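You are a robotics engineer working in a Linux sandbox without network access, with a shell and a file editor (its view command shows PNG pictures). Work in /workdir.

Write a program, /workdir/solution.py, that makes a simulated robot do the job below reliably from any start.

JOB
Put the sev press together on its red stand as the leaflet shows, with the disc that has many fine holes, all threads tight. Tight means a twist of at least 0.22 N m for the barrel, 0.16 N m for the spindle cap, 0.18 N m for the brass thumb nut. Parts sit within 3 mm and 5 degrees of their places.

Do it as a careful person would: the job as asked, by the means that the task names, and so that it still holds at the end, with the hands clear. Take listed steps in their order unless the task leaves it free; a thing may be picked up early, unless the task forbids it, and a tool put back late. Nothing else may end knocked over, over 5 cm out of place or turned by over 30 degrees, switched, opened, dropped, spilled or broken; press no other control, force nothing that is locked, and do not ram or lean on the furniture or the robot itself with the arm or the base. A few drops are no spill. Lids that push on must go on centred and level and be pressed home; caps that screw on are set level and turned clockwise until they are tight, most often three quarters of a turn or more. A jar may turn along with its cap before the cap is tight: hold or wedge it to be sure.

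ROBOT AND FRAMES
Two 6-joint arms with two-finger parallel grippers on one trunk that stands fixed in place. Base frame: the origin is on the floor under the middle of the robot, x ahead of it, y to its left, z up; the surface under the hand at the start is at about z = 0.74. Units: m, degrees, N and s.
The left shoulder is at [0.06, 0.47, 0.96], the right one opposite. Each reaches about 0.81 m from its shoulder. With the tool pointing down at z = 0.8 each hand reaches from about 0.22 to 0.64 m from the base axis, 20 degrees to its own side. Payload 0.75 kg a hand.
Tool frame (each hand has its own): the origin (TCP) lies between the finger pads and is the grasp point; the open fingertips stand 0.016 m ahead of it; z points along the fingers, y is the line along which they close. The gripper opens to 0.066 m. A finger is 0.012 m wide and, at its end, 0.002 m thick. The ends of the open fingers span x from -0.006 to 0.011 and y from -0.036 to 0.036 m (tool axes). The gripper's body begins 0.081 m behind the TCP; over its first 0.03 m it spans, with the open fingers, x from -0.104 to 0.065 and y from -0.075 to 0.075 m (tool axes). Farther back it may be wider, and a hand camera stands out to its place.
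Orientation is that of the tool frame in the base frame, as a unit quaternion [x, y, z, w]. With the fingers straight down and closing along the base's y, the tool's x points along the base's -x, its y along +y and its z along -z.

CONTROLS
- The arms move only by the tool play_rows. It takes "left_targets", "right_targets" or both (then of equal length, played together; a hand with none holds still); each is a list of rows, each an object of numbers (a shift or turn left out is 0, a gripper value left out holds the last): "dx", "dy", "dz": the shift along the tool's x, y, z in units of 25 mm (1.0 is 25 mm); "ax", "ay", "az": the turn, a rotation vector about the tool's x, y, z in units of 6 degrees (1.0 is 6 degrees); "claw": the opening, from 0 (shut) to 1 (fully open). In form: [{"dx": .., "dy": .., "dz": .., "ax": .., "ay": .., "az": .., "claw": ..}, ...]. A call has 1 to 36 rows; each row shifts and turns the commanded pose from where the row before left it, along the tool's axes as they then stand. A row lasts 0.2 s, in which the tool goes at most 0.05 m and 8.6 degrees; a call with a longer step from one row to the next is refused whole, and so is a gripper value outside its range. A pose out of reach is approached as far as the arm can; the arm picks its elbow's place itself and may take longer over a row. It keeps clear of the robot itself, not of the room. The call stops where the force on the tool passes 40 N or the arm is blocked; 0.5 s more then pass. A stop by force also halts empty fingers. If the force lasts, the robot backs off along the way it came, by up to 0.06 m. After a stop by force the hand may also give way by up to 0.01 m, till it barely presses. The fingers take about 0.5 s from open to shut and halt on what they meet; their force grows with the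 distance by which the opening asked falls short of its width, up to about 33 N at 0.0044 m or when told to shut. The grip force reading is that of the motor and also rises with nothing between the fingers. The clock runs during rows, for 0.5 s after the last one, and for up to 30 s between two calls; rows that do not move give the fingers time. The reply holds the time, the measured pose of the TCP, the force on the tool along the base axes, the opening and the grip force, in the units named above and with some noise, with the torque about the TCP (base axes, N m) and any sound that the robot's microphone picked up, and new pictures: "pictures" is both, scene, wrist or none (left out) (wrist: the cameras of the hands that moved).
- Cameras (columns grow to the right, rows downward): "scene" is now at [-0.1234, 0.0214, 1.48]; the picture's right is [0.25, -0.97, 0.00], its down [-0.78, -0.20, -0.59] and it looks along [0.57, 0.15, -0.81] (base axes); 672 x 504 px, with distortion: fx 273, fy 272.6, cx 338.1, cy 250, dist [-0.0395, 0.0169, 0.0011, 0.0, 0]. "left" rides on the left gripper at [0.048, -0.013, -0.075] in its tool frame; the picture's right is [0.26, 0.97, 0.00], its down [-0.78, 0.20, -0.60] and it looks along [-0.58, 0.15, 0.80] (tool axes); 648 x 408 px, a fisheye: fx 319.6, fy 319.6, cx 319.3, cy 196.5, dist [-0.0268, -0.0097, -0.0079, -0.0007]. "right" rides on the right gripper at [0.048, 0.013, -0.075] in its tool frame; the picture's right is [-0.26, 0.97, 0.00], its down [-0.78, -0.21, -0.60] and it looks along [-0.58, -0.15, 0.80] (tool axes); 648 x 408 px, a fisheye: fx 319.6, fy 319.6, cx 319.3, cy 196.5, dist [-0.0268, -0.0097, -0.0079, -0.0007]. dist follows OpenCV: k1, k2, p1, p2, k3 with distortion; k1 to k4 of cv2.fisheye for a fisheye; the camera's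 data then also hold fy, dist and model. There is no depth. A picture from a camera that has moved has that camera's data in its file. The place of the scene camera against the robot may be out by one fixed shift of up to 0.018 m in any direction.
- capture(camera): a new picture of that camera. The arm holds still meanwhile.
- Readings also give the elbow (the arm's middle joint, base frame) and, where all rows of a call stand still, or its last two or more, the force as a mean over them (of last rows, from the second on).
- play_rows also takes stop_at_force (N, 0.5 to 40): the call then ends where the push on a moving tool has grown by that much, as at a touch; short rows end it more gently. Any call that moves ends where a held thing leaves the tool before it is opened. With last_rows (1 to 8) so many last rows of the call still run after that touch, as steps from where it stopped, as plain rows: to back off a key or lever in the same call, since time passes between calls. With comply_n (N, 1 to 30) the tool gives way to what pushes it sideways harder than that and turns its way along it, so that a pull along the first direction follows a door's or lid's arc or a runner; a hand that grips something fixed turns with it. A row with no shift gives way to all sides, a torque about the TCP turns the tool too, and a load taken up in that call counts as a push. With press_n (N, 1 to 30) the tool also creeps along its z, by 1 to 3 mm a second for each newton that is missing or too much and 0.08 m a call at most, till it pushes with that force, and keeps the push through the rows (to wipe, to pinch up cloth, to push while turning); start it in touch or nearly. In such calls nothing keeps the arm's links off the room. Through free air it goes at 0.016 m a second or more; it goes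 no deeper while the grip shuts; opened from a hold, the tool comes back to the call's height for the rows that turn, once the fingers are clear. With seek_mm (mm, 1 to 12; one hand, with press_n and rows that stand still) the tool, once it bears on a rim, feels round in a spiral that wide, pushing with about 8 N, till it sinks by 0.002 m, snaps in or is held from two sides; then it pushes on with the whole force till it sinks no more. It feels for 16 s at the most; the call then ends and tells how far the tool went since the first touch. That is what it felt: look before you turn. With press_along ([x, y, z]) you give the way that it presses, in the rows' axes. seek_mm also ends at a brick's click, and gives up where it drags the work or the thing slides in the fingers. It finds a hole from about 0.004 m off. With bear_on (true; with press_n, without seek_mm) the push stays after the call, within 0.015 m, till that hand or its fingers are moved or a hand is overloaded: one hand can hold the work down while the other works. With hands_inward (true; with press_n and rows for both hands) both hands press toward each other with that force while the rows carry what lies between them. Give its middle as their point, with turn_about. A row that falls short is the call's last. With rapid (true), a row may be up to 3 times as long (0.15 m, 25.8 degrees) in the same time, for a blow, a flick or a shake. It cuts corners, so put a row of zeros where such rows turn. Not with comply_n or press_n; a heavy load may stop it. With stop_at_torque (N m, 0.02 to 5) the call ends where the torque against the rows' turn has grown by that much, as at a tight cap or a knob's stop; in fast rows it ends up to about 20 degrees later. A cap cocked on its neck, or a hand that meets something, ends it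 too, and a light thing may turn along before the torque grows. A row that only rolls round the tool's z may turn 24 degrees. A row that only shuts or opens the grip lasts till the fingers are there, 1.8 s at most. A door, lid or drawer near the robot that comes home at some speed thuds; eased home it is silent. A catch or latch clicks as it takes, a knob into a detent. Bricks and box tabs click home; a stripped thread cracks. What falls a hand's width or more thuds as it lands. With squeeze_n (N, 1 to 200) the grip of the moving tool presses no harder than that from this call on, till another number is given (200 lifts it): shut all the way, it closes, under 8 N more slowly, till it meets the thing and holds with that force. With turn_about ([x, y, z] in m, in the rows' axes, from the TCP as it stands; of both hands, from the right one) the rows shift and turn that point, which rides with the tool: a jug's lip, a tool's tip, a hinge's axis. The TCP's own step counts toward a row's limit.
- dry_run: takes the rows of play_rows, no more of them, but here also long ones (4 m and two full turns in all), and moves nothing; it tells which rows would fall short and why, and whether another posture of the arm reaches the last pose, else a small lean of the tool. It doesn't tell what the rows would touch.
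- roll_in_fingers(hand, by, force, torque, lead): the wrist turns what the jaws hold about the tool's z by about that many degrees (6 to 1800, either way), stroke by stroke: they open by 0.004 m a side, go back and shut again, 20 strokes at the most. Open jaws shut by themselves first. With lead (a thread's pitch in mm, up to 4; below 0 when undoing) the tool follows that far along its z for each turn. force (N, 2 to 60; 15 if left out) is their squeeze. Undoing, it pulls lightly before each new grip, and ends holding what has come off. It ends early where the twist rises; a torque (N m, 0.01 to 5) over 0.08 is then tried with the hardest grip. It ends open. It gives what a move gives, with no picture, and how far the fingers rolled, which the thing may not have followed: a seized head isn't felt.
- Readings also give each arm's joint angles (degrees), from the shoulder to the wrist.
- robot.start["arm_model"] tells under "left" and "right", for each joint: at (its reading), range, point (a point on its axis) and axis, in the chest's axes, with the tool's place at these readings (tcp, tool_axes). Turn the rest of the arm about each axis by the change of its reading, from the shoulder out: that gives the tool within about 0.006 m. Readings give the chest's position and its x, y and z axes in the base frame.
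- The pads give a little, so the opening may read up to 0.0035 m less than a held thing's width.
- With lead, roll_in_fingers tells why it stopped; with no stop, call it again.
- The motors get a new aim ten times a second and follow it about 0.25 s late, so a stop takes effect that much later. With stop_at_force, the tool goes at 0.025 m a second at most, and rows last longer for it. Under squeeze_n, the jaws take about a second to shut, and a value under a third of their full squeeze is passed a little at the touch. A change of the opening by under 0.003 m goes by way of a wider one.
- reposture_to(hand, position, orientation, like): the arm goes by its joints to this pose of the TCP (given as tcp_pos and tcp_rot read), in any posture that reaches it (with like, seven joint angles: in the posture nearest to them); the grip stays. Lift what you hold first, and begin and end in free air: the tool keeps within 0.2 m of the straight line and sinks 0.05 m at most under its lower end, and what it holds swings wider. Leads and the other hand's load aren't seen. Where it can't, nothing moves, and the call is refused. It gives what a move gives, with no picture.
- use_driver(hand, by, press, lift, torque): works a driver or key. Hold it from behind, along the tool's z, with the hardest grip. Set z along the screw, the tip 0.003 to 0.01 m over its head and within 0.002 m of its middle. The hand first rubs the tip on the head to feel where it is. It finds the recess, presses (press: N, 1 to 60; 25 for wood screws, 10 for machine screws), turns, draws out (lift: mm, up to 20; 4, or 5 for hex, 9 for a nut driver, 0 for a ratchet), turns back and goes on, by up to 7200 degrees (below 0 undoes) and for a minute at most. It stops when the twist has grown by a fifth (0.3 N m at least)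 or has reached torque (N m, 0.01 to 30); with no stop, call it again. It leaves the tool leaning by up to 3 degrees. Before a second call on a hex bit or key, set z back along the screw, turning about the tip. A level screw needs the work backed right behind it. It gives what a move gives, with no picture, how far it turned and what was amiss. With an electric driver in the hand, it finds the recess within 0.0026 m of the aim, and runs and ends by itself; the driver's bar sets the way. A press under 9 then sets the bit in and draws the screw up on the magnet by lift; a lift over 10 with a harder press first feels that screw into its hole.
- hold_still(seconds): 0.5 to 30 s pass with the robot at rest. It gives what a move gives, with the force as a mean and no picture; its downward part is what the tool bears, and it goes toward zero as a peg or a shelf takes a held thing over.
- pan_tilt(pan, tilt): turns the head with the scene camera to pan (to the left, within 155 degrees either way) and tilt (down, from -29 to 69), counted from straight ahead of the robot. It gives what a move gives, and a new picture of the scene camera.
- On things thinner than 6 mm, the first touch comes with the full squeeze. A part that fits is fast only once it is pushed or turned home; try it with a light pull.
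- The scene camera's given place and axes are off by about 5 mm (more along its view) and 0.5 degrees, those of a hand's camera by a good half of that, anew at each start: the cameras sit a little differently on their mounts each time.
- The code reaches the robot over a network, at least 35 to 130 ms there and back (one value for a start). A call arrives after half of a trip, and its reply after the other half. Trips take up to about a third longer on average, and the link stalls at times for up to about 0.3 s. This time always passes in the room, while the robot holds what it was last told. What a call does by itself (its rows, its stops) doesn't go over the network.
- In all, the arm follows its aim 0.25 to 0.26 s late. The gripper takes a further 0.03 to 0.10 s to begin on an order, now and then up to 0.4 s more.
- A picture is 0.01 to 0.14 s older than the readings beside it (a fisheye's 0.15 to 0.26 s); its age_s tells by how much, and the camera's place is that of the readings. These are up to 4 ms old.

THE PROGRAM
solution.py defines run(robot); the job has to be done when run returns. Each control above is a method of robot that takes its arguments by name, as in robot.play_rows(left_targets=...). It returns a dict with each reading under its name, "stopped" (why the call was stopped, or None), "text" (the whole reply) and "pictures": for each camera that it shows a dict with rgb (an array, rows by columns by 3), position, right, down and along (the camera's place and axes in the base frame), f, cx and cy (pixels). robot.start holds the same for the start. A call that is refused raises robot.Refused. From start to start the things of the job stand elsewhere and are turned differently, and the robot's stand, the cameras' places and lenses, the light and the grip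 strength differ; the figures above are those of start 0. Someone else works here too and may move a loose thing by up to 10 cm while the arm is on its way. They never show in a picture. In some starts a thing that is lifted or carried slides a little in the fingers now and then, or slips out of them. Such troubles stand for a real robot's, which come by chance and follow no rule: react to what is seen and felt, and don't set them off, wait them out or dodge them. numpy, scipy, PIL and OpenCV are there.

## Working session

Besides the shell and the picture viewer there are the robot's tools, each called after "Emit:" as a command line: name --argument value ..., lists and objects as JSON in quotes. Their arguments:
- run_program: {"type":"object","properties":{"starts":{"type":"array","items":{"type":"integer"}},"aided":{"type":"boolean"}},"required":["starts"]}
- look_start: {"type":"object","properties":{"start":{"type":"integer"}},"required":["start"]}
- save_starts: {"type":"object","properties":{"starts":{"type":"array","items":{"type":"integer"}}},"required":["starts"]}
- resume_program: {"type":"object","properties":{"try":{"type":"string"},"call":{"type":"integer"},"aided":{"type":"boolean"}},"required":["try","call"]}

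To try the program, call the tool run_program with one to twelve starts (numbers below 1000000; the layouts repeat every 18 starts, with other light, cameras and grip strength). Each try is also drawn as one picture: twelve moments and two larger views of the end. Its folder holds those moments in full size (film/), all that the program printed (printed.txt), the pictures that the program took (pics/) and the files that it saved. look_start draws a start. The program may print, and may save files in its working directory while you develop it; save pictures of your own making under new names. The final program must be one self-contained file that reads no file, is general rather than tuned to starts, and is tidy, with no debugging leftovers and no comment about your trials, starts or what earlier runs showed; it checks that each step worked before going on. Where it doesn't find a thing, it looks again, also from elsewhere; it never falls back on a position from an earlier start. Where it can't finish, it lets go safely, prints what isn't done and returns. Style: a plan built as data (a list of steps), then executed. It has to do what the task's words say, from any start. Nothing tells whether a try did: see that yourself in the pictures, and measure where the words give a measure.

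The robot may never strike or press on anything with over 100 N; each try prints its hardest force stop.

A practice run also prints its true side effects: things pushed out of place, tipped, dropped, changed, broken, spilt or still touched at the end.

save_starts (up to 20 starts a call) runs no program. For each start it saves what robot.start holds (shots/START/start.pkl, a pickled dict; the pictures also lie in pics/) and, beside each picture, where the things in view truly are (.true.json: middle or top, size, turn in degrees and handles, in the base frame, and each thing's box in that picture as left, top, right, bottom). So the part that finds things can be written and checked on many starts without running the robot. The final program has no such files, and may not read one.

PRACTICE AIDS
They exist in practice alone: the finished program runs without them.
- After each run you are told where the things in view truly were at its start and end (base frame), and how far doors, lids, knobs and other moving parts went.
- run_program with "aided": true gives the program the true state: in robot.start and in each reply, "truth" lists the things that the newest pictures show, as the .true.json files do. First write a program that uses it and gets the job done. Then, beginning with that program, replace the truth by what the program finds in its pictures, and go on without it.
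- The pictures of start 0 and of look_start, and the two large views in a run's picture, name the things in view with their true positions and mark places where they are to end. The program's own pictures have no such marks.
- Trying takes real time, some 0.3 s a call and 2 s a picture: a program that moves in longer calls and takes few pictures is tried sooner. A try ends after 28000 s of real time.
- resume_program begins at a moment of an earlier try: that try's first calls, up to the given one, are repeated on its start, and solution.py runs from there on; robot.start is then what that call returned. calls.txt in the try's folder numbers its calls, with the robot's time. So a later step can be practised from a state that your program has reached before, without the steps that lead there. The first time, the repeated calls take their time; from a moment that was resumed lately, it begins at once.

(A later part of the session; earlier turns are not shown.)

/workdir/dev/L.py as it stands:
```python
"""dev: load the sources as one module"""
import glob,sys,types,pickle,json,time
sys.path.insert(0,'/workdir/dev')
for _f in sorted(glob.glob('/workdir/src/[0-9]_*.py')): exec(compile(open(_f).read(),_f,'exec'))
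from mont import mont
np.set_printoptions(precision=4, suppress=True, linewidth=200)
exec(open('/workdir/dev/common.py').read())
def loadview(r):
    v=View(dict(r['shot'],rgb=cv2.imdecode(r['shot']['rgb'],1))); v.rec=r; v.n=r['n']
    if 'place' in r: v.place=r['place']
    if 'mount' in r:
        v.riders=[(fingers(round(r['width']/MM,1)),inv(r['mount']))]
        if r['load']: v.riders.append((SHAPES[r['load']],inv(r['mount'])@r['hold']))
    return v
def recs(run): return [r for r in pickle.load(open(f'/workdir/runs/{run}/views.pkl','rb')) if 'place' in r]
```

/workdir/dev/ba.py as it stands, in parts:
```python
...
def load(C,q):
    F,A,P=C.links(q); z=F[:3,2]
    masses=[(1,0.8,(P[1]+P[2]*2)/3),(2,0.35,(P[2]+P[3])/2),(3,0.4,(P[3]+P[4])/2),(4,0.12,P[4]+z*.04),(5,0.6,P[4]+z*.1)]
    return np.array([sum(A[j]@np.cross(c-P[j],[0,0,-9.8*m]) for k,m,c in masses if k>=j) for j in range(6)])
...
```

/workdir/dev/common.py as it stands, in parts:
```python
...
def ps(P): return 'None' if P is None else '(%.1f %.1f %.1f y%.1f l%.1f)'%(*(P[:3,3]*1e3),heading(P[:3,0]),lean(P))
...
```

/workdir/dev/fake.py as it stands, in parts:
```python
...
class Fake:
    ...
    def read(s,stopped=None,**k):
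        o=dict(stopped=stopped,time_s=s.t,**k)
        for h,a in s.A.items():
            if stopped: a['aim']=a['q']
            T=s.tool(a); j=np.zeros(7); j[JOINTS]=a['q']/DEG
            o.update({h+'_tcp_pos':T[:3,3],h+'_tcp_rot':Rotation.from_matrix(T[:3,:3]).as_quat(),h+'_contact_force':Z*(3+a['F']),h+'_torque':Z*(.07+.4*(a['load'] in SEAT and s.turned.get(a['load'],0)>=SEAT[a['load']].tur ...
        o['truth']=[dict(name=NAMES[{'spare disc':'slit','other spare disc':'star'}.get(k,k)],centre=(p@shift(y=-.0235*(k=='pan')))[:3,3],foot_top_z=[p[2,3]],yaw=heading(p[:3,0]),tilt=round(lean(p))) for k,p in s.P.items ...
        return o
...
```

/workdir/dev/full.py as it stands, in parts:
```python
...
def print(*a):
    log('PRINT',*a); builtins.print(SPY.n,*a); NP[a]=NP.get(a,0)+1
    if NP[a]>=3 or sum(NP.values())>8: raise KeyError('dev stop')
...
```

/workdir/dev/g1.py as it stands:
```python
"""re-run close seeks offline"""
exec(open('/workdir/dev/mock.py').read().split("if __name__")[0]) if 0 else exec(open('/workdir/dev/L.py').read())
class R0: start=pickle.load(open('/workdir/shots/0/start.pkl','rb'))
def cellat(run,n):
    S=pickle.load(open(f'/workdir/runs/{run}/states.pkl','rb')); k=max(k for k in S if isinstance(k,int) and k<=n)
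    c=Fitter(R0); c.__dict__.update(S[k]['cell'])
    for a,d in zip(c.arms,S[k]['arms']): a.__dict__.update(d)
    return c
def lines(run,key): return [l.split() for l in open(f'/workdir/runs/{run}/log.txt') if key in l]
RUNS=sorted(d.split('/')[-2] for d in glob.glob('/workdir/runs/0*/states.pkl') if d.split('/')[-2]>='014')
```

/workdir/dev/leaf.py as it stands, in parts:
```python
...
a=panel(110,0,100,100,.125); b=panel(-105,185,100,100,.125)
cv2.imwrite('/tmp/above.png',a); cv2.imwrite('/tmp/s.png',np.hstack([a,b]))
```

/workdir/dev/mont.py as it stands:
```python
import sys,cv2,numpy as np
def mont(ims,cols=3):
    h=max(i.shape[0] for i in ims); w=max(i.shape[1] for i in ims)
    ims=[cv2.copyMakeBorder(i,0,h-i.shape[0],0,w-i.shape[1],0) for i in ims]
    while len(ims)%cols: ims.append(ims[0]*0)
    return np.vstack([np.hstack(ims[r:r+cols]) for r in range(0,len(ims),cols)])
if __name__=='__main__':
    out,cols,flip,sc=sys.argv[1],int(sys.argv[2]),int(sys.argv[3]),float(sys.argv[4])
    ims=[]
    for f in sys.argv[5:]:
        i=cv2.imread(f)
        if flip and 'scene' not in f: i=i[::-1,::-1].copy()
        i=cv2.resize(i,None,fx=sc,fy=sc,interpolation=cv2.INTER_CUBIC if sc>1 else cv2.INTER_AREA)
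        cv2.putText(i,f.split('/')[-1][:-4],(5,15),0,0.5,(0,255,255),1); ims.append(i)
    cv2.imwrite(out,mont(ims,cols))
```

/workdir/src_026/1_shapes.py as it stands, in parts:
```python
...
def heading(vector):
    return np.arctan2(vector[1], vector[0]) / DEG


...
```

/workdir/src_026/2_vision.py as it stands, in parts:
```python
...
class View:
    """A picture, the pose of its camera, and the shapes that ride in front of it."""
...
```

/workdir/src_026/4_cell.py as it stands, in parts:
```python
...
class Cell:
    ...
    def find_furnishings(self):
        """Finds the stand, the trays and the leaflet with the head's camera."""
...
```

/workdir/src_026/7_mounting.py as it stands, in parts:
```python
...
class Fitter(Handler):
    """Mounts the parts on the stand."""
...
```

Emit:
run_program --starts '[126,127,128,129,130,131,132,133]' --aided false

```text
start 126: the program ran to its end; ended at 1724 s after 896 calls; force stops 0; side effects: none; picture: runs/026_start126/film.png
truly, at the start (base frame, m): press stand middle [0.491, 0.263, 0.776], turned 169.0 degrees; catch pan middle [0.519, 0.485, 0.755], turned 6.0 degrees; six-sided ring middle [0.319, 0.238, 0.748], turned 112.0 degrees; fine-holed disc middle [0.391, 0.524, 0.759], turned -94.0 degrees; piston middle [0.302, -0.107, 0.756], turned 86.0 degrees; cross handle middle [0.308, 0.043, 0.747], turned -91.0 degrees; barrel middle [0.513, 0.067, 0.788], turned 91.0 degrees; spindle cap middle [0.591, -0.06, 0.784], turned -177.0 degrees; brass thumb nut middle [0.431, -0.043, 0.753], turned -105.0 degrees; grey tray middle [0.439, 0.025, 0.748], turned -90.0 degrees; slit disc middle [0.386, 0.446, 0.759], turned -94.0 degrees
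truly, at the end (base frame, m): press stand middle [0.492, 0.263, 0.776], turned 168.0 degrees; catch pan middle [0.496, 0.287, 0.759], turned 168.0 degrees; six-sided ring middle [0.492, 0.263, 0.814], turned 106.0 degrees; cross handle middle [0.492, 0.263, 0.963], turned -78.0 degrees; barrel middle [0.492, 0.263, 0.856], turned -178.0 degrees; spindle cap middle [0.492, 0.263, 0.932], turned 5.0 degrees; brass thumb nut middle [0.492, 0.263, 0.976], turned 39.0 degrees; star disc middle [0.396, 0.602, 0.759], turned -94.0 degrees; slit disc middle [0.386, 0.446, 0.759], turned -94.0 degrees; green tray middle [0.463, 0.519, 0.749], turned -94.0 degrees; folded yellow t-shirt middle [0.483, -0.459, 0.77], turned -89.0 degrees; folded yellow t-shirt middle [0.487, -0.455, 0.75], turned -91.0 degrees
The sev press is put together.

start 127: the program ran to its end; ended at 2541 s after 1274 calls; force stops 0; side effects: none; picture: runs/026_start127/film.png
truly, at the start (base frame, m): press stand middle [0.341, 0.071, 0.776], turned -61.0 degrees; catch pan middle [0.436, 0.344, 0.755], turned 2.0 degrees; six-sided ring middle [0.367, -0.094, 0.752], turned 12.0 degrees; fine-holed disc middle [0.32, 0.31, 0.759], turned -88.0 degrees; piston middle [0.498, -0.323, 0.756], turned 160.0 degrees; cross handle middle [0.354, -0.185, 0.751], turned 9.0 degrees; barrel middle [0.377, -0.351, 0.784], turned -34.0 degrees; spindle cap middle [0.563, -0.226, 0.784], turned -120.0 degrees; brass thumb nut middle [0.362, -0.26, 0.753], turned 77.0 degrees; grey tray middle [0.389, -0.175, 0.748], turned -90.0 degrees; slit disc middle [0.323, 0.232, 0.759], turned -88.0 degrees; leaflet middle [0.636, 0.064, 0.873], turned -94.0 degrees; folded yellow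 t-shirt middle [0.433, -0.659, 0.77], turned -89.0 degrees; folded yellow t-shirt middle [0.437, -0.655, 0.75], turned -91.0 degrees; green tray middle [0.392, 0.312, 0.749], turned -88.0 degrees; star disc middle [0.318, 0.388, 0.759], turned -88.0 degrees
truly, at the end (base frame, m): press stand middle [0.341, 0.071, 0.776], turned -61.0 degrees; catch pan middle [0.321, 0.06, 0.759], turned -61.0 degrees; six-sided ring middle [0.341, 0.071, 0.814], turned -4.0 degrees; cross handle middle [0.342, 0.071, 0.963], turned -25.0 degrees; barrel middle [0.341, 0.071, 0.856], turned 115.0 degrees; spindle cap middle [0.341, 0.071, 0.932], turned 154.0 degrees; brass thumb nut middle [0.341, 0.071, 0.976], turned -120.0 degrees; folded yellow t-shirt middle [0.433, -0.659, 0.77], turned -89.0 degrees; folded yellow t-shirt middle [0.437, -0.655, 0.75], turned -91.0 degrees; star disc middle [0.318, 0.388, 0.759], turned -88.0 degrees; green tray middle [0.392, 0.312, 0.749], turned -88.0 degrees; slit disc middle [0.323, 0.232, 0.759], turned -88.0 degrees; blue basket middle [0.664, -0.688, 0.757], turned 0.0 degrees
Trouble: the pan slipped out of the fingers; trying again.
Trouble: the pan is no longer where it was; trying again.
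Trouble: the pan doesn't sit right; trying again.
Trouble: the right arm was stopped on its way: its load slipped; trying again.
Trouble: the handle slipped out of the fingers; trying again.
Trouble: the handle slipped out of the fingers; trying again.
The sev press is put together.

start 128: the program ran to its end; ended at 2136 s after 1203 calls; force stops 0; side effects: none; picture: runs/026_start128/film.png
truly, at the start (base frame, m): press stand middle [0.52, 0.144, 0.776], turned -92.0 degrees; catch pan middle [0.529, 0.482, 0.755], turned 157.0 degrees; six-sided ring middle [0.367, 0.154, 0.748], turned 174.0 degrees; fine-holed disc middle [0.417, 0.383, 0.759], turned -84.0 degrees; piston middle [0.642, -0.181, 0.756], turned -104.0 degrees; cross handle middle [0.417, -0.166, 0.756], turned -20.0 degrees; barrel middle [0.492, -0.038, 0.788], turned 112.0 degrees; spindle cap middle [0.562, -0.294, 0.784], turned 136.0 degrees; brass thumb nut middle [0.537, -0.19, 0.753], turned 33.0 degrees; grey tray middle [0.489, -0.125, 0.748], turned -90.0 degrees; slit disc middle [0.425, 0.306, 0.759], turned -84.0 degrees
truly, at the end (base frame, m): press stand middle [0.519, 0.144, 0.776], turned -94.0 degrees; catch pan middle [0.494, 0.147, 0.759], turned -95.0 degrees; six-sided ring middle [0.519, 0.144, 0.814], turned -157.0 degrees; cross handle middle [0.519, 0.144, 0.963], turned -17.0 degrees; barrel middle [0.519, 0.144, 0.856], turned 137.0 degrees; spindle cap middle [0.519, 0.144, 0.932], turned -106.0 degrees; brass thumb nut middle [0.519, 0.144, 0.976], turned 68.0 degrees; star disc middle [0.409, 0.461, 0.759], turned -84.0 degrees; folded yellow t-shirt middle [0.533, -0.609, 0.77], turned -89.0 degrees; folded yellow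 t-shirt middle [0.537, -0.605, 0.75], turned -91.0 degrees; green tray middle [0.489, 0.391, 0.749], turned -84.0 degrees; slit disc middle [0.425, 0.306, 0.759], turned -84.0 degrees
Trouble: the nut is no longer where it was; trying again.
The sev press is put together.

start 129: the program ran to its end; ended at 1957 s after 1049 calls; force stops 0; side effects: none; picture: runs/026_start129/film.png
truly, at the start (base frame, m): press stand middle [0.474, 0.069, 0.776], turned -131.0 degrees; catch pan middle [0.498, 0.362, 0.755], turned 37.0 degrees; six-sided ring middle [0.326, 0.102, 0.748], turned -83.0 degrees; fine-holed disc middle [0.376, 0.313, 0.759], turned -89.0 degrees; piston middle [0.619, -0.248, 0.756], turned 150.0 degrees; cross handle middle [0.402, -0.25, 0.751], turned -25.0 degrees; barrel middle [0.514, -0.11, 0.788], turned -90.0 degrees; spindle cap middle [0.352, -0.359, 0.784], turned -53.0 degrees; brass thumb nut middle [0.296, -0.009, 0.749], turned 144.0 degrees; grey tray middle [0.439, -0.175, 0.748], turned -90.0 degrees; slit disc middle [0.377, 0.235, 0.759], turned -89.0 degrees; green tray middle [0.448, 0.314, 0.749], turned -89.0 degrees; star disc middle [0.375, 0.391, 0.759], turned -89.0 degrees
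truly, at the end (base frame, m): press stand middle [0.471, 0.075, 0.776], turned -143.0 degrees; catch pan middle [0.457, 0.095, 0.759], turned -142.0 degrees; six-sided ring middle [0.471, 0.075, 0.814], turned -86.0 degrees; cross handle middle [0.471, 0.075, 0.963], turned 99.0 degrees; barrel middle [0.471, 0.075, 0.856], turned 13.0 degrees; spindle cap middle [0.471, 0.075, 0.932], turned 105.0 degrees; brass thumb nut middle [0.471, 0.075, 0.976], turned -98.0 degrees; star disc middle [0.375, 0.391, 0.759], turned -89.0 degrees; folded yellow t-shirt middle [0.483, -0.659, 0.77], turned -89.0 degrees; folded yellow t-shirt middle [0.487, -0.655, 0.75], turned -91.0 degrees; green tray middle [0.448, 0.314, 0.749], turned -89.0 degrees; slit disc middle [0.377, 0.235, 0.759], turned -89.0 degrees
The sev press is put together.

start 130: the program ran to its end; ended at 1812 s after 816 calls; force stops 0; side effects: none; picture: runs/026_start130/film.png
truly, at the start (base frame, m): press stand middle [0.486, 0.062, 0.776], turned -2.0 degrees; catch pan middle [0.498, 0.328, 0.755], turned 91.0 degrees; six-sided ring middle [0.415, -0.087, 0.752], turned -89.0 degrees; fine-holed disc middle [0.358, 0.322, 0.759], turned -86.0 degrees; piston middle [0.58, -0.189, 0.756], turned -176.0 degrees; cross handle middle [0.316, -0.168, 0.757], turned 97.0 degrees; barrel middle [0.345, 0.118, 0.784], turned -176.0 degrees; spindle cap middle [0.434, -0.175, 0.788], turned -105.0 degrees; brass thumb nut middle [0.514, -0.352, 0.749], turned -157.0 degrees; slit disc middle [0.364, 0.244, 0.759], turned -86.0 degrees; green tray middle [0.43, 0.327, 0.749], turned -86.0 degrees; grey tray middle [0.417, -0.161, 0.748], turned -89.0 degrees; star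 disc middle [0.353, 0.4, 0.759], turned -86.0 degrees; leaflet middle [0.696, 0.089, 0.873], turned -93.0 degrees
truly, at the end (base frame, m): press stand middle [0.487, 0.062, 0.776], turned -2.0 degrees; catch pan middle [0.486, 0.038, 0.759], turned -2.0 degrees; six-sided ring middle [0.487, 0.062, 0.814], turned -125.0 degrees; cross handle middle [0.316, -0.168, 0.757], turned 97.0 degrees; barrel middle [0.487, 0.062, 0.856], turned -135.0 degrees; spindle cap middle [0.487, 0.062, 0.932], turned 33.0 degrees; brass thumb nut middle [0.514, -0.352, 0.749], turned -157.0 degrees; star disc middle [0.353, 0.4, 0.759], turned -86.0 degrees; folded yellow t-shirt middle [0.484, -0.659, 0.77], turned -89.0 degrees; folded yellow t-shirt middle [0.487, -0.655, 0.75], turned -91.0 degrees; green tray middle [0.43, 0.327, 0.749], turned -86.0 degrees; slit disc middle [0.364, 0.244, 0.759], turned -86.0 degrees
Trouble: the handle is no longer where it was; trying again.
Trouble: the handle is no longer where it was; trying again.
Trouble: the handle is no longer where it was; trying again.
Trouble: the handle is no longer where it was; trying again.
Trouble: the handle is no longer where it was; trying again.
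Trouble: the handle is no longer where it was; trying again.
Trouble: the handle is no longer where it was; trying again.
Trouble: the handle is no longer where it was; trying again.
Giving up: the handle could not be mounted. Not mounted: handle, nut.

start 131: the program ran to its end; ended at 2234 s after 982 calls; force stops 0; side effects: none; picture: runs/026_start131/film.png
truly, at the start (base frame, m): press stand middle [0.427, 0.194, 0.776], turned -90.0 degrees; catch pan middle [0.463, 0.565, 0.755], turned 164.0 degrees; six-sided ring middle [0.389, 0.05, 0.752], turned -90.0 degrees; fine-holed disc middle [0.318, 0.475, 0.759], turned -93.0 degrees; piston middle [0.394, -0.03, 0.76], turned -90.0 degrees; cross handle middle [0.363, -0.101, 0.751], turned -166.0 degrees; barrel middle [0.569, -0.069, 0.784], turned 15.0 degrees; spindle cap middle [0.432, -0.198, 0.784], turned -151.0 degrees; brass thumb nut middle [0.319, 0.192, 0.749], turned -48.0 degrees; grey tray middle [0.389, -0.025, 0.748], turned -90.0 degrees; slit disc middle [0.314, 0.397, 0.759], turned -93.0 degrees
truly, at the end (base frame, m): press stand middle [0.428, 0.193, 0.776], turned -92.0 degrees; catch pan middle [0.406, 0.194, 0.759], turned -92.0 degrees; six-sided ring middle [0.428, 0.193, 0.814], turned -94.0 degrees; cross handle middle [0.317, -0.015, 0.759], turned -103.0 degrees; barrel middle [0.428, 0.193, 0.856], turned -125.0 degrees; spindle cap middle [0.428, 0.193, 0.932], turned -45.0 degrees; brass thumb nut middle [0.48, 0.51, 0.753], turned -47.0 degrees; star disc middle [0.321, 0.553, 0.759], turned -93.0 degrees; folded yellow t-shirt middle [0.433, -0.509, 0.77], turned -89.0 degrees; green tray middle [0.39, 0.472, 0.749], turned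 -93.0 degrees; folded yellow t-shirt middle [0.437, -0.505, 0.75], turned -91.0 degrees; slit disc middle [0.314, 0.397, 0.759], turned -93.0 degrees; blue basket middle [0.664, -0.538, 0.757], turned 0.0 degrees
Trouble: the cap is not to be found; trying again.
Trouble: the handle is no longer where it was; trying again.
Trouble: the handle is no longer where it was; trying again.
Trouble: the fingers met something before they were round the handle; trying again.
Trouble: the handle is no longer where it was; trying again.
Trouble: the fingers met something before they were round the handle; trying again.
Trouble: the handle is no longer where it was; trying again.
Trouble: the handle is no longer where it was; trying again.
Trouble: the fingers met something before they were round the handle; trying again.
Giving up: the handle could not be mounted. Not mounted: handle, nut.

start 132: the program ran to its end; ended at 1743 s after 903 calls; force stops 0; side effects: none; picture: runs/026_start132/film.png
truly, at the start (base frame, m): press stand middle [0.484, 0.169, 0.776], turned -117.0 degrees; catch pan middle [0.5, 0.426, 0.755], turned 118.0 degrees; six-sided ring middle [0.308, 0.083, 0.748], turned -107.0 degrees; fine-holed disc middle [0.367, 0.415, 0.759], turned -90.0 degrees; piston middle [0.371, -0.125, 0.76], turned -82.0 degrees; cross handle middle [0.306, 0.21, 0.747], turned 86.0 degrees; barrel middle [0.415, -0.017, 0.788], turned -39.0 degrees; spindle cap middle [0.578, -0.244, 0.784], turned 126.0 degrees; brass thumb nut middle [0.467, -0.165, 0.753], turned -32.0 degrees; grey tray middle [0.439, -0.075, 0.748], turned -90.0 degrees; slit disc middle [0.367, 0.337, 0.759], turned -90.0 degrees; green tray middle [0.439,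 0.415, 0.749], turned -90.0 degrees; star disc middle [0.367, 0.493, 0.759], turned -90.0 degrees; leaflet middle [0.722, 0.19, 0.873], turned -93.0 degrees
truly, at the end (base frame, m): press stand middle [0.484, 0.168, 0.776], turned -117.0 degrees; catch pan middle [0.464, 0.18, 0.759], turned -117.0 degrees; six-sided ring middle [0.484, 0.168, 0.814], turned -180.0 degrees; cross handle middle [0.484, 0.169, 0.963], turned 98.0 degrees; barrel middle [0.484, 0.168, 0.856], turned 56.0 degrees; spindle cap middle [0.484, 0.168, 0.932], turned -172.0 degrees; brass thumb nut middle [0.484, 0.168, 0.976], turned -145.0 degrees; star disc middle [0.367, 0.493, 0.759], turned -90.0 degrees; folded yellow t-shirt middle [0.483, -0.559, 0.77], turned -89.0 degrees; folded yellow t-shirt middle [0.487, -0.555, 0.75], turned -91.0 degrees; green tray middle [0.439, 0.415, 0.749], turned -90.0 degrees; slit disc middle [0.367, 0.337, 0.759], turned -90.0 degrees
The sev press is put together.

start 133: the program ran to its end; ended at 2232 s after 1171 calls; force stops 0; side effects: none; picture: runs/026_start133/film.png
truly, at the start (base frame, m): press stand middle [0.442, 0.215, 0.776], turned -85.0 degrees; catch pan middle [0.449, 0.532, 0.755], turned -171.0 degrees; six-sided ring middle [0.434, -0.052, 0.752], turned -17.0 degrees; fine-holed disc middle [0.329, 0.485, 0.759], turned -84.0 degrees; piston middle [0.331, -0.209, 0.756], turned -134.0 degrees; cross handle middle [0.353, -0.037, 0.751], turned 77.0 degrees; barrel middle [0.285, 0.212, 0.784], turned -152.0 degrees; spindle cap middle [0.547, -0.123, 0.784], turned -34.0 degrees; brass thumb nut middle [0.433, -0.195, 0.749], turned 28.0 degrees; grey tray middle [0.386, -0.019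, 0.748], turned -91.0 degrees; slit disc middle [0.337, 0.407, 0.759], turned -84.0 degrees; leaflet middle [0.671, 0.27, 0.873], turned -87.0 degrees; green tray middle [0.4, 0.492, 0.749], turned -84.0 degrees
truly, at the end (base frame, m): press stand middle [0.44, 0.214, 0.776], turned -85.0 degrees; catch pan middle [0.415, 0.212, 0.759], turned -84.0 degrees; six-sided ring middle [0.44, 0.214, 0.814], turned 92.0 degrees; cross handle middle [0.44, 0.214, 0.963], turned 154.0 degrees; barrel middle [0.44, 0.214, 0.856], turned -2.0 degrees; spindle cap middle [0.44, 0.214, 0.932], turned 147.0 degrees; brass thumb nut middle [0.44, 0.214, 0.976], turned 142.0 degrees; star disc middle [0.32, 0.562, 0.759], turned -84.0 degrees; folded yellow t-shirt middle [0.433, -0.509, 0.77], turned -89.0 degrees; folded yellow t-shirt middle [0.437, -0.505, 0.75], turned -91.0 degrees; green tray middle [0.4, 0.492, 0.749], turned -84.0 degrees; slit disc middle [0.337, 0.407, 0.759], turned -84.0 degrees; blue basket middle [0.664, -0.538, 0.757], turned 0.0 degrees
Trouble: the fingers met something before they were round the pan; trying again.
Trouble: the ring doesn't go in; trying again.
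Trouble: the nut is no longer where it was; trying again.
The sev press is put together.
```

```bash
cd /workdir; sed -n 690,700p runs/026_start126/calls.txt | cut -c1-250; ls runs/026_start130/pics | tail -5; ls runs/026_start130/pics | wc -l; cat runs/026_start130/pics/$(ls runs/026_start130/pics | grep json | tail -1) | tr -d ' \n' | cut -c1-600
```

```text
690 1260.9 s play_rows
691 1261.0 s capture
692 1268.6 s play_rows
693 1268.6 s capture
694 1270.1 s play_rows
695 1270.2 s capture
696 1271.5 s play_rows
697 1272.3 s play_rows
698 1273.1 s play_rows
699 1273.8 s play_rows
700 1274.6 s play_rows
864_right.png
866_right.json
866_right.png
870_left.json
870_left.png
370
{"position":[0.2851,-0.0473,0.8137],"right":[0.9867,0.1583,-0.0357],"down":[0.0826,-0.3013,0.95],"along":[0.1396,-0.9404,-0.3103],"f":319.6,"cx":319.3,"cy":196.5,"fy":319.6,"dist":[-0.0268,-0.0097,-0.0079,-0.0007],"model":"fisheye","age_s":0.184}
```

```bash
cd /workdir; ls runs/026_start130/pics/*.png | tail -28 | xargs -n1 basename | tr '\n' ' '; echo; ls runs/026_start131/pics/*.png | tail -22 | xargs -n1 basename | tr '\n' ' '; cat > dev/pics.py <<'E'
"""pics.py cols scale files... -> /tmp/s.png"""
import sys,cv2,numpy as np
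cols,sc=int(sys.argv[1]),float(sys.argv[2]); ims=[]
for f in sys.argv[3:]:
    im=cv2.resize(cv2.imread(f),(int(648*sc),int(408*sc)),interpolation=cv2.INTER_AREA)
    cv2.putText(im,f.split('start')[-1].replace('/pics/',' '),(4,12),0,.4,(0,255,255),1); ims.append(im)
ims+=[ims[0]*0]*(-len(ims)%cols)
cv2.imwrite('/tmp/s.png',np.vstack([np.hstack(ims[i:i+cols]) for i in range(0,len(ims),cols)]))
E
python3 dev/pics.py 3 0.7 $(ls runs/026_start130/pics/*.png | tail -6) $(ls runs/026_start131/pics/*.png | tail -6)
```

```text
784_left.png 786_left.png 788_left.png 791_left.png 796_right.png 798_right.png 802_left.png 807_left.png 809_left.png 811_left.png 814_left.png 819_right.png 821_right.png 825_left.png 830_left.png 832_left.png 834_left.png 837_left.png 841_right.png 843_right.png 848_left.png 853_left.png 855_left.png 857_left.png 860_left.png 864_right.png 866_right.png 870_left.png 
926_left.png 928_left.png 930_left.png 932_left.png 934_left.png 936_left.png 938_left.png 963_left.png 965_left.png 968_left.png 970_left.png 972_left.png 974_left.png 976_left.png 980_left.png 982_left.png 984_left.png 986_left.png 988_left.png 990_left.png 994_right.png 999_left.png 
```

View /tmp/s.png

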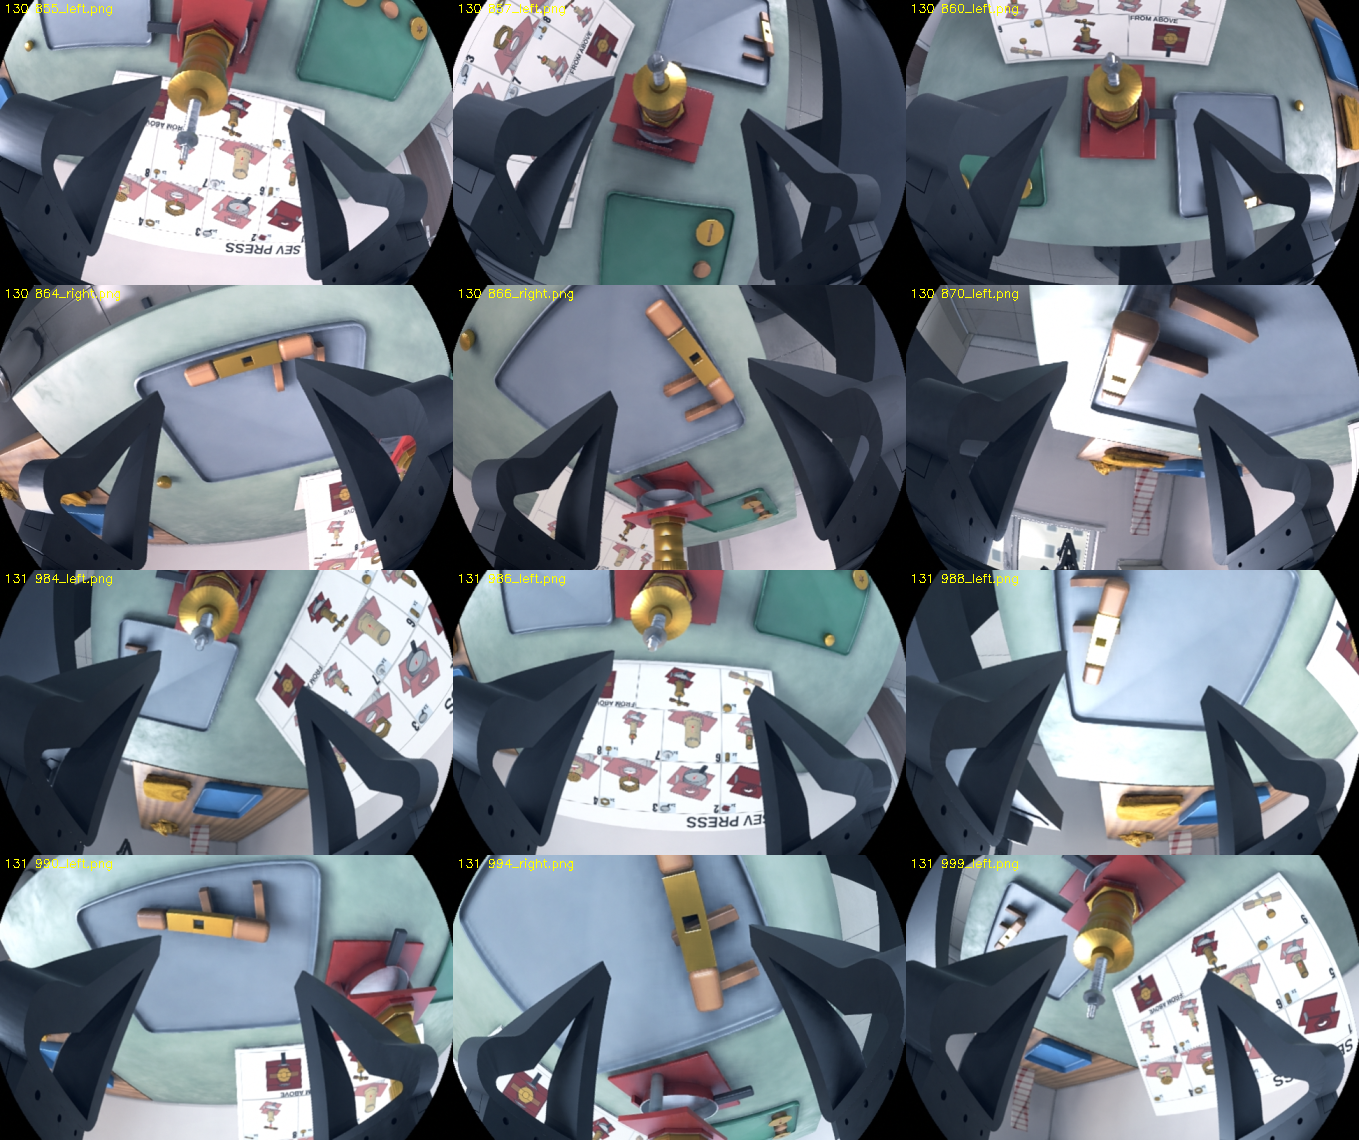

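```bash
cd /workdir; ls runs/026_start131/pics/*.png | xargs -n1 basename | sed 's/.png//; s/_left/L/; s/_right/R/' | awk '$1+0>400' | tr '\n' ' '
```

```text
1001L 1004L 1006L 1008L 1010L 1012L 1014L 401L 415L 417L 420L 422L 424L 426L 439L 441L 443L 475L 477L 480R 482R 485R 487R 498R 503R 511L 513L 517R 519R 521R 523R 525R 527R 530L 532L 534L 536L 538L 541L 543L 545L 547L 550R 552R 554R 557R 559R 561R 564L 566L 568L 570L 572L 574L 577L 581L 583L 586R 588R 590R 592R 594R 596R 600L 602L 604L 606L 608L 610L 612L 616R 618R 620R 622R 624R 626R 629L 631L 633L 635L 637L 639L 642L 645R 647R 649R 651R 653R 655R 658L 660L 662L 664L 666L 669L 671L 673L 675L 677L 679L 691L 696L 698L 728L 738L 754L 777L 792L 794L 797L 799L 802R 804R 806R 811L 813L 815L 817L 820R 822R 826L 828L 832R 834R 847R 849R 858L 860L 862L 867L 869L 871L 873L 875L 877L 879L 881L 907L 909L 911L 913L 916L 918L 920L 924L 926L 928L 930L 932L 934L 936L 938L 963L 965L 968L 970L 972L 974L 976L 980L 982L 984L 986L 988L 990L 994R 999L 
```

```bash
cd /workdir; P=runs/026_start131/pics; python3 dev/pics.py 4 0.55 $P/{480,482,485,487,498,503}_right.png $P/{511,513,577,581,583,677,679}_left.png $P/{802,804,806,820,822,832,834,847,849}_right.png $P/{858,860}_left.png
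```

```text
(no output)
```

View /tmp/s.png

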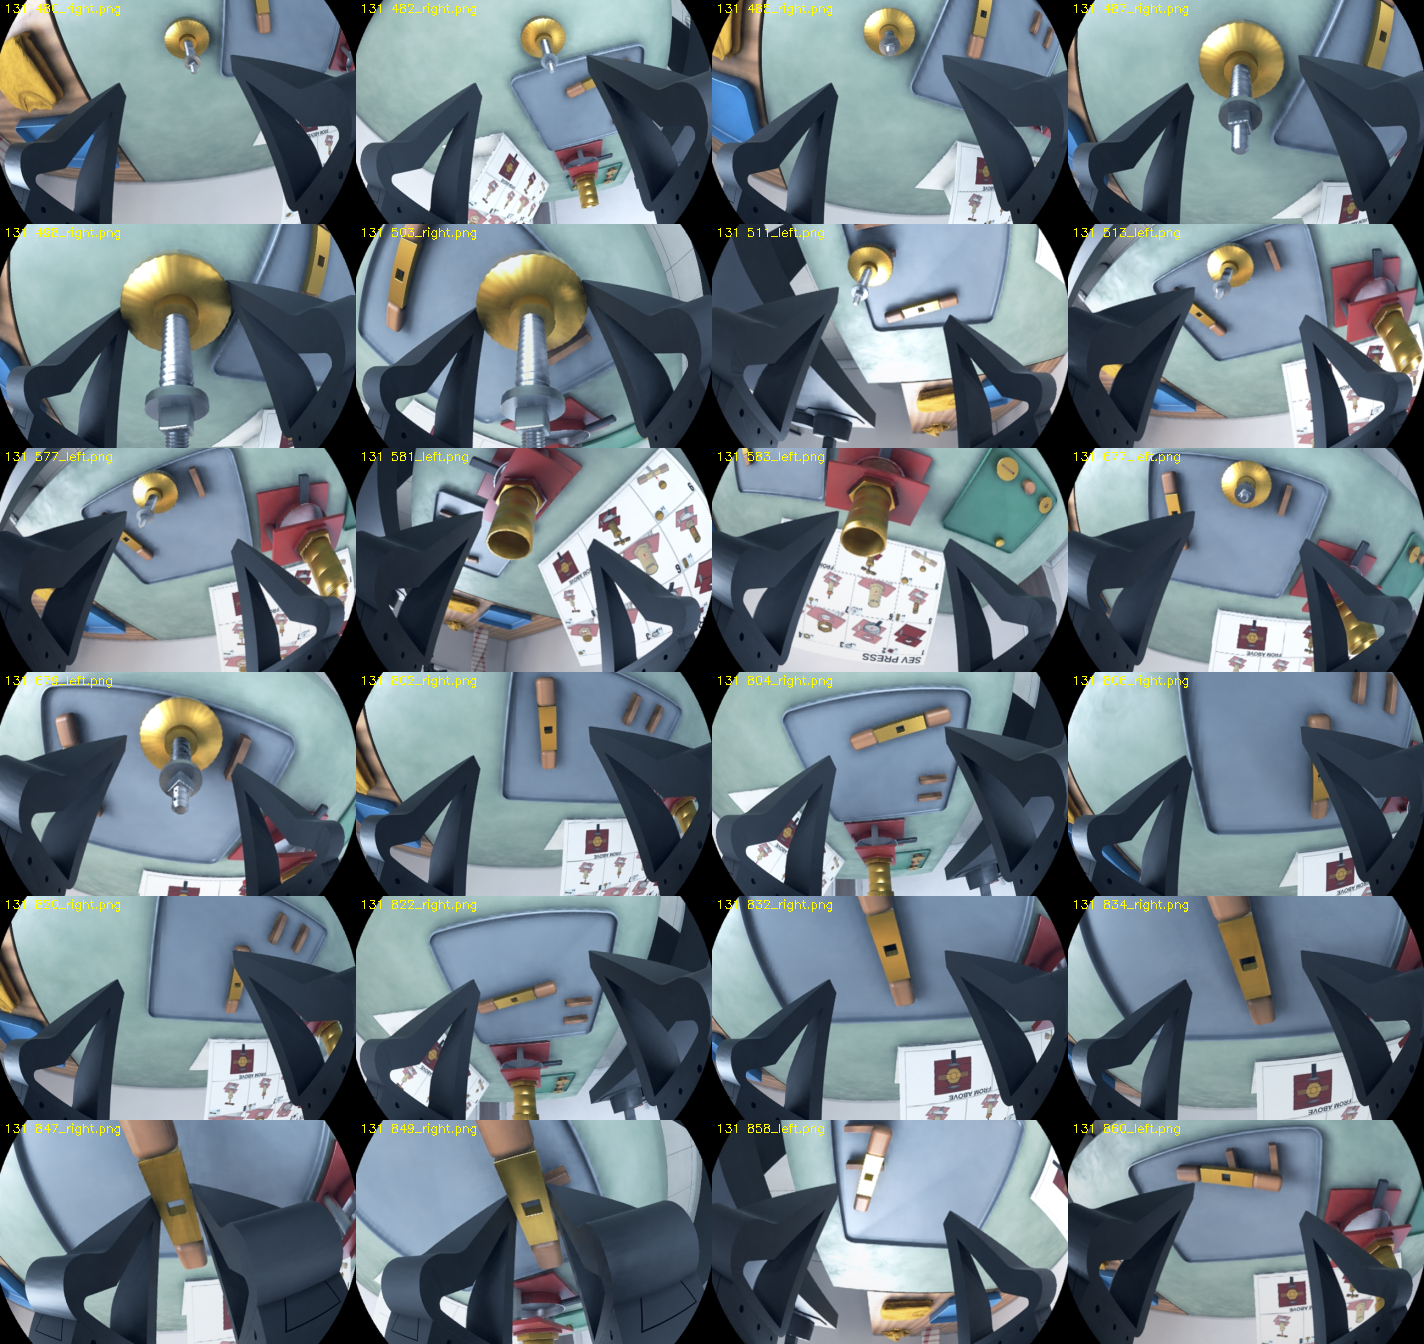

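```bash
cd /workdir; export OPENBLAS_NUM_THREADS=1; cat >> dev/L.py <<'E'
def picview(f):
    j=json.load(open(f[:-4]+'.json')); v=View(dict(j,rgb=cv2.imread(f)[...,::-1])); v.n=int(f.split('/')[-1].split('_')[0]); return v
E
cat > /tmp/t1.py <<'E'
exec(open('/workdir/dev/g1.py').read())
for run in sys.argv[1:]:
    fs=sorted(glob.glob(f'runs/{run}/pics/*_scene.png')); c=Fitter(R0); it=iter([f for f in fs if '/000_' not in f])
    c.park=lambda a:0; c.overview=lambda pan:picview(next(it))
    try: c.find_furnishings()
    except StopIteration: print('more')
    print(run,len(fs),*[k+ps(p) for k,p in c.places.items()])
E
python3 /tmp/t1.py 026_start131 026_start130 & python3 /tmp/t1.py 026_start126 026_start129; wait
cat > /tmp/t3.py <<'E'
exec(open('/workdir/dev/g1.py').read())
for run in RUNS:
    if run<'018': continue
    S=pickle.load(open(f'/workdir/runs/{run}/states.pkl','rb')); ks=[k for k in S if isinstance(k,int)]
    if not ks: continue
    o=[]
    for t in ('grey tray','green tray'):
        y=[round(heading(S[k]['cell']['places'][t][:3,0])) for k in (min(ks),max(ks)) if t in S[k]['cell']['places']]
        if len(y)<2 or max(abs(a+90) for a in y)>12: o.append((t,y))
    if o: print(run,o)
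E
python3 /tmp/t3.py
```

```text
026_start126 2 stand(488.5 257.3 739.6 y168.8 l0.0) leaflet(723.7 273.0 740.5 y-96.4 l0.2) green tray(461.7 511.3 740.6 y-93.9 l0.1) grey tray(437.1 23.7 739.0 y-90.1 l0.0)
026_start129 2 stand(473.0 58.7 738.8 y48.9 l0.0) leaflet(727.6 22.4 740.4 y-96.9 l0.2) green tray(445.7 300.7 740.6 y-89.0 l0.2) grey tray(438.1 -185.2 739.4 y-89.9 l0.3)
026_start131 3 stand(414.1 181.8 738.9 y90.4 l0.0) green tray(377.5 453.0 738.3 y-92.3 l0.2) grey tray(379.2 -21.2 739.8 y-88.3 l0.1) leaflet(663.2 187.8 738.7 y-90.2 l0.1)
026_start130 2 stand(501.5 59.7 741.1 y-1.6 l0.1) leaflet(707.0 89.9 742.7 y-95.6 l0.1) green tray(439.6 325.1 740.9 y-85.7 l0.3) grey tray(438.8 -167.4 740.6 y-88.2 l0.1)
018_start48 [('green tray', [-74, -74])]
018_start52 [('green tray', [-72, -72])]
019_start16 [('green tray', [-72, -72])]
021_start84 [('green tray', [-75, -74])]
025_start120 [('grey tray', [-90, 90]), ('green tray', [-74, -74])]
```

```bash
cd /workdir; export OPENBLAS_NUM_THREADS=1; cat dev/common.py | cut -c1-180 | head -30; grep -H "MOVED gr" runs/02*/log.txt | sed 's/runs.//; s/.log.txt//; s/ [0-9]*s / /' | cut -c1-100
```

```text
NAMES={'stand':'press stand','pan':'catch pan','ring':'six-sided ring','disc':'fine-holed disc','barrel':'barrel','piston':'piston','cap':'spindle cap','handle':'cross handle','nut
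def tpose(truth,k):
    t=[t for t in truth if t['name']==NAMES[k]]
    if not t: return None
    t=t[0]; P=shift(*t['centre'][:2],t['foot_top_z'][0])@turn(Z,t['yaw'])
    if k=='pan': P=P@shift(y=.0235)
    return P
def draw(view,items,sc=2,crop=None,text=None,others=()):
    im=cv2.resize(np.clip(view.rgb,0,255).astype(np.uint8)[:,:,::-1],None,fx=sc,fy=sc,interpolation=cv2.INTER_CUBIC)
    C=[]
    for shape,pose in items:
        o=view.outline(shape,pose,others)
        if not o: C.append(view.project(pose[:3,3])[None]); continue
        view.match(o,3); C.append(o.pixels)
        for p,off,w in zip(o.pixels,o.misses,o.strengths):
            cv2.circle(im,tuple((((p+.5)*sc-.5)*16).astype(int)),14,(0,255,0) if abs(off)<1 and w>0.03 else (255,0,255),-1,cv2.LINE_AA,4)
    if crop:
        c=C[0]; c=(c.min(0)+c.max(0))/2*sc
        im=cv2.getRectSubPix(im,crop,tuple(map(float,np.clip(c.round(),0,np.array(im.shape[1::-1])-1))))
    im=im[::-1,::-1].copy() if view.fisheye else im
    if text: cv2.putText(im,text,(3,13),0,0.45,(0,0,0),3); cv2.putText(im,text,(3,13),0,0.45,(0,255,255),1)
    return im
def ps(P): return 'None' if P is None else '(%.1f %.1f %.1f y%.1f l%.1f)'%(*(P[:3,3]*1e3),heading(P[:3,0]),lean(P))
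def ds(a,b):
    if a is None or b is None: return 'None'
    e=between(a,b); return '[%.1f %.1f %.1f | %.1f %.1f %.1f]'%(*(e[:3]*1e3),*(e[3:]/DEG))
def support(views,shape,pose,others=()): return sighting(views,shape,pose,others).share
020_start55:120 MOVED green tray [0.6 8.0 -2.7 | 0.0 -0.0 2.3]
020_start64:511 MOVED grey tray [-16.2 19.5 -2.6 | -0.0 -0.0 0.9]
021_start71:467 MOVED grey tray [-23.4 65.8 -0.1 | 0.0 -0.0 6.7]
024_start97:61 MOVED green tray [-2.8 7.6 -3.2 | -0.0 -0.0 0.9]
024_start97:97 MOVED green tray [8.4 -3.4 -1.4 | -0.0 -0.0 -0.0]
025_start120:119 MOVED grey tray [11.1 -0.4 -0.5 | 0.0 -0.0 89.9]
025_start120:206 MOVED grey tray [-26.2 -8.9 3.8 | -0.0 -0.0 -0.2]
025_start120:622 MOVED grey tray [17.6 -2.0 0.1 | 0.0 0.0 89.7]
```

Emit:
save_starts --starts '[130,131]'

```text
shots/130: start.pkl, pics/000_scene.true.json, pics/000_right.true.json, pics/000_left.true.json
shots/131: start.pkl, pics/000_scene.true.json, pics/000_right.true.json, pics/000_left.true.json
```

```bash
cd /workdir; ls runs/026_start130/pics/*.png | xargs -n1 basename | sed 's/.png//; s/_left/L/; s/_right/R/' | awk '$1+0<75 || $1+0>660' | tr '\n' ' '; echo;  ls runs/026_start131/pics/*.png | xargs -n1 basename | sed 's/.png//; s/_left/L/; s/_right/R/' | awk '$1+0<400' | tr '\n' ' '
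```

```text
000L 000R 000_scene 005_scene 008L 011L 013L 016L 019L 021L 024L 026L 030R 033R 035R 038R 040R 043R 046R 048R 051R 053R 056R 058R 060R 063R 067L 069L 072L 074L 680L 692L 694L 696L 699L 703R 706R 710L 715L 717L 719L 722L 727R 729R 733L 738L 740L 742L 745L 750R 752R 756L 761L 763L 765L 768L 773R 775R 779L 784L 786L 788L 791L 796R 798R 802L 807L 809L 811L 814L 819R 821R 825L 830L 832L 834L 837L 841R 843R 848L 853L 855L 857L 860L 864R 866R 870L 
000L 000R 000_scene 005_scene 006_scene 008L 011L 013L 016L 018L 021L 023L 026L 028L 031L 035R 038R 040R 043R 046R 048R 051R 054R 056R 059R 061R 063R 066R 070L 072L 074L 077L 079L 082L 084L 087L 089L 092L 094L 107L 110L 113L 115L 117L 119L 122L 135L 137L 139L 141L 144L 146L 148L 151L 160L 162L 164L 179L 182L 184L 186L 189L 191L 202L 204L 207L 217L 219L 222L 224L 226L 228L 241L 243L 255R 257R 260R 262R 276R 278R 288L 290L 292L 294L 307L 310L 312L 342L 355L 367L 384L 
```

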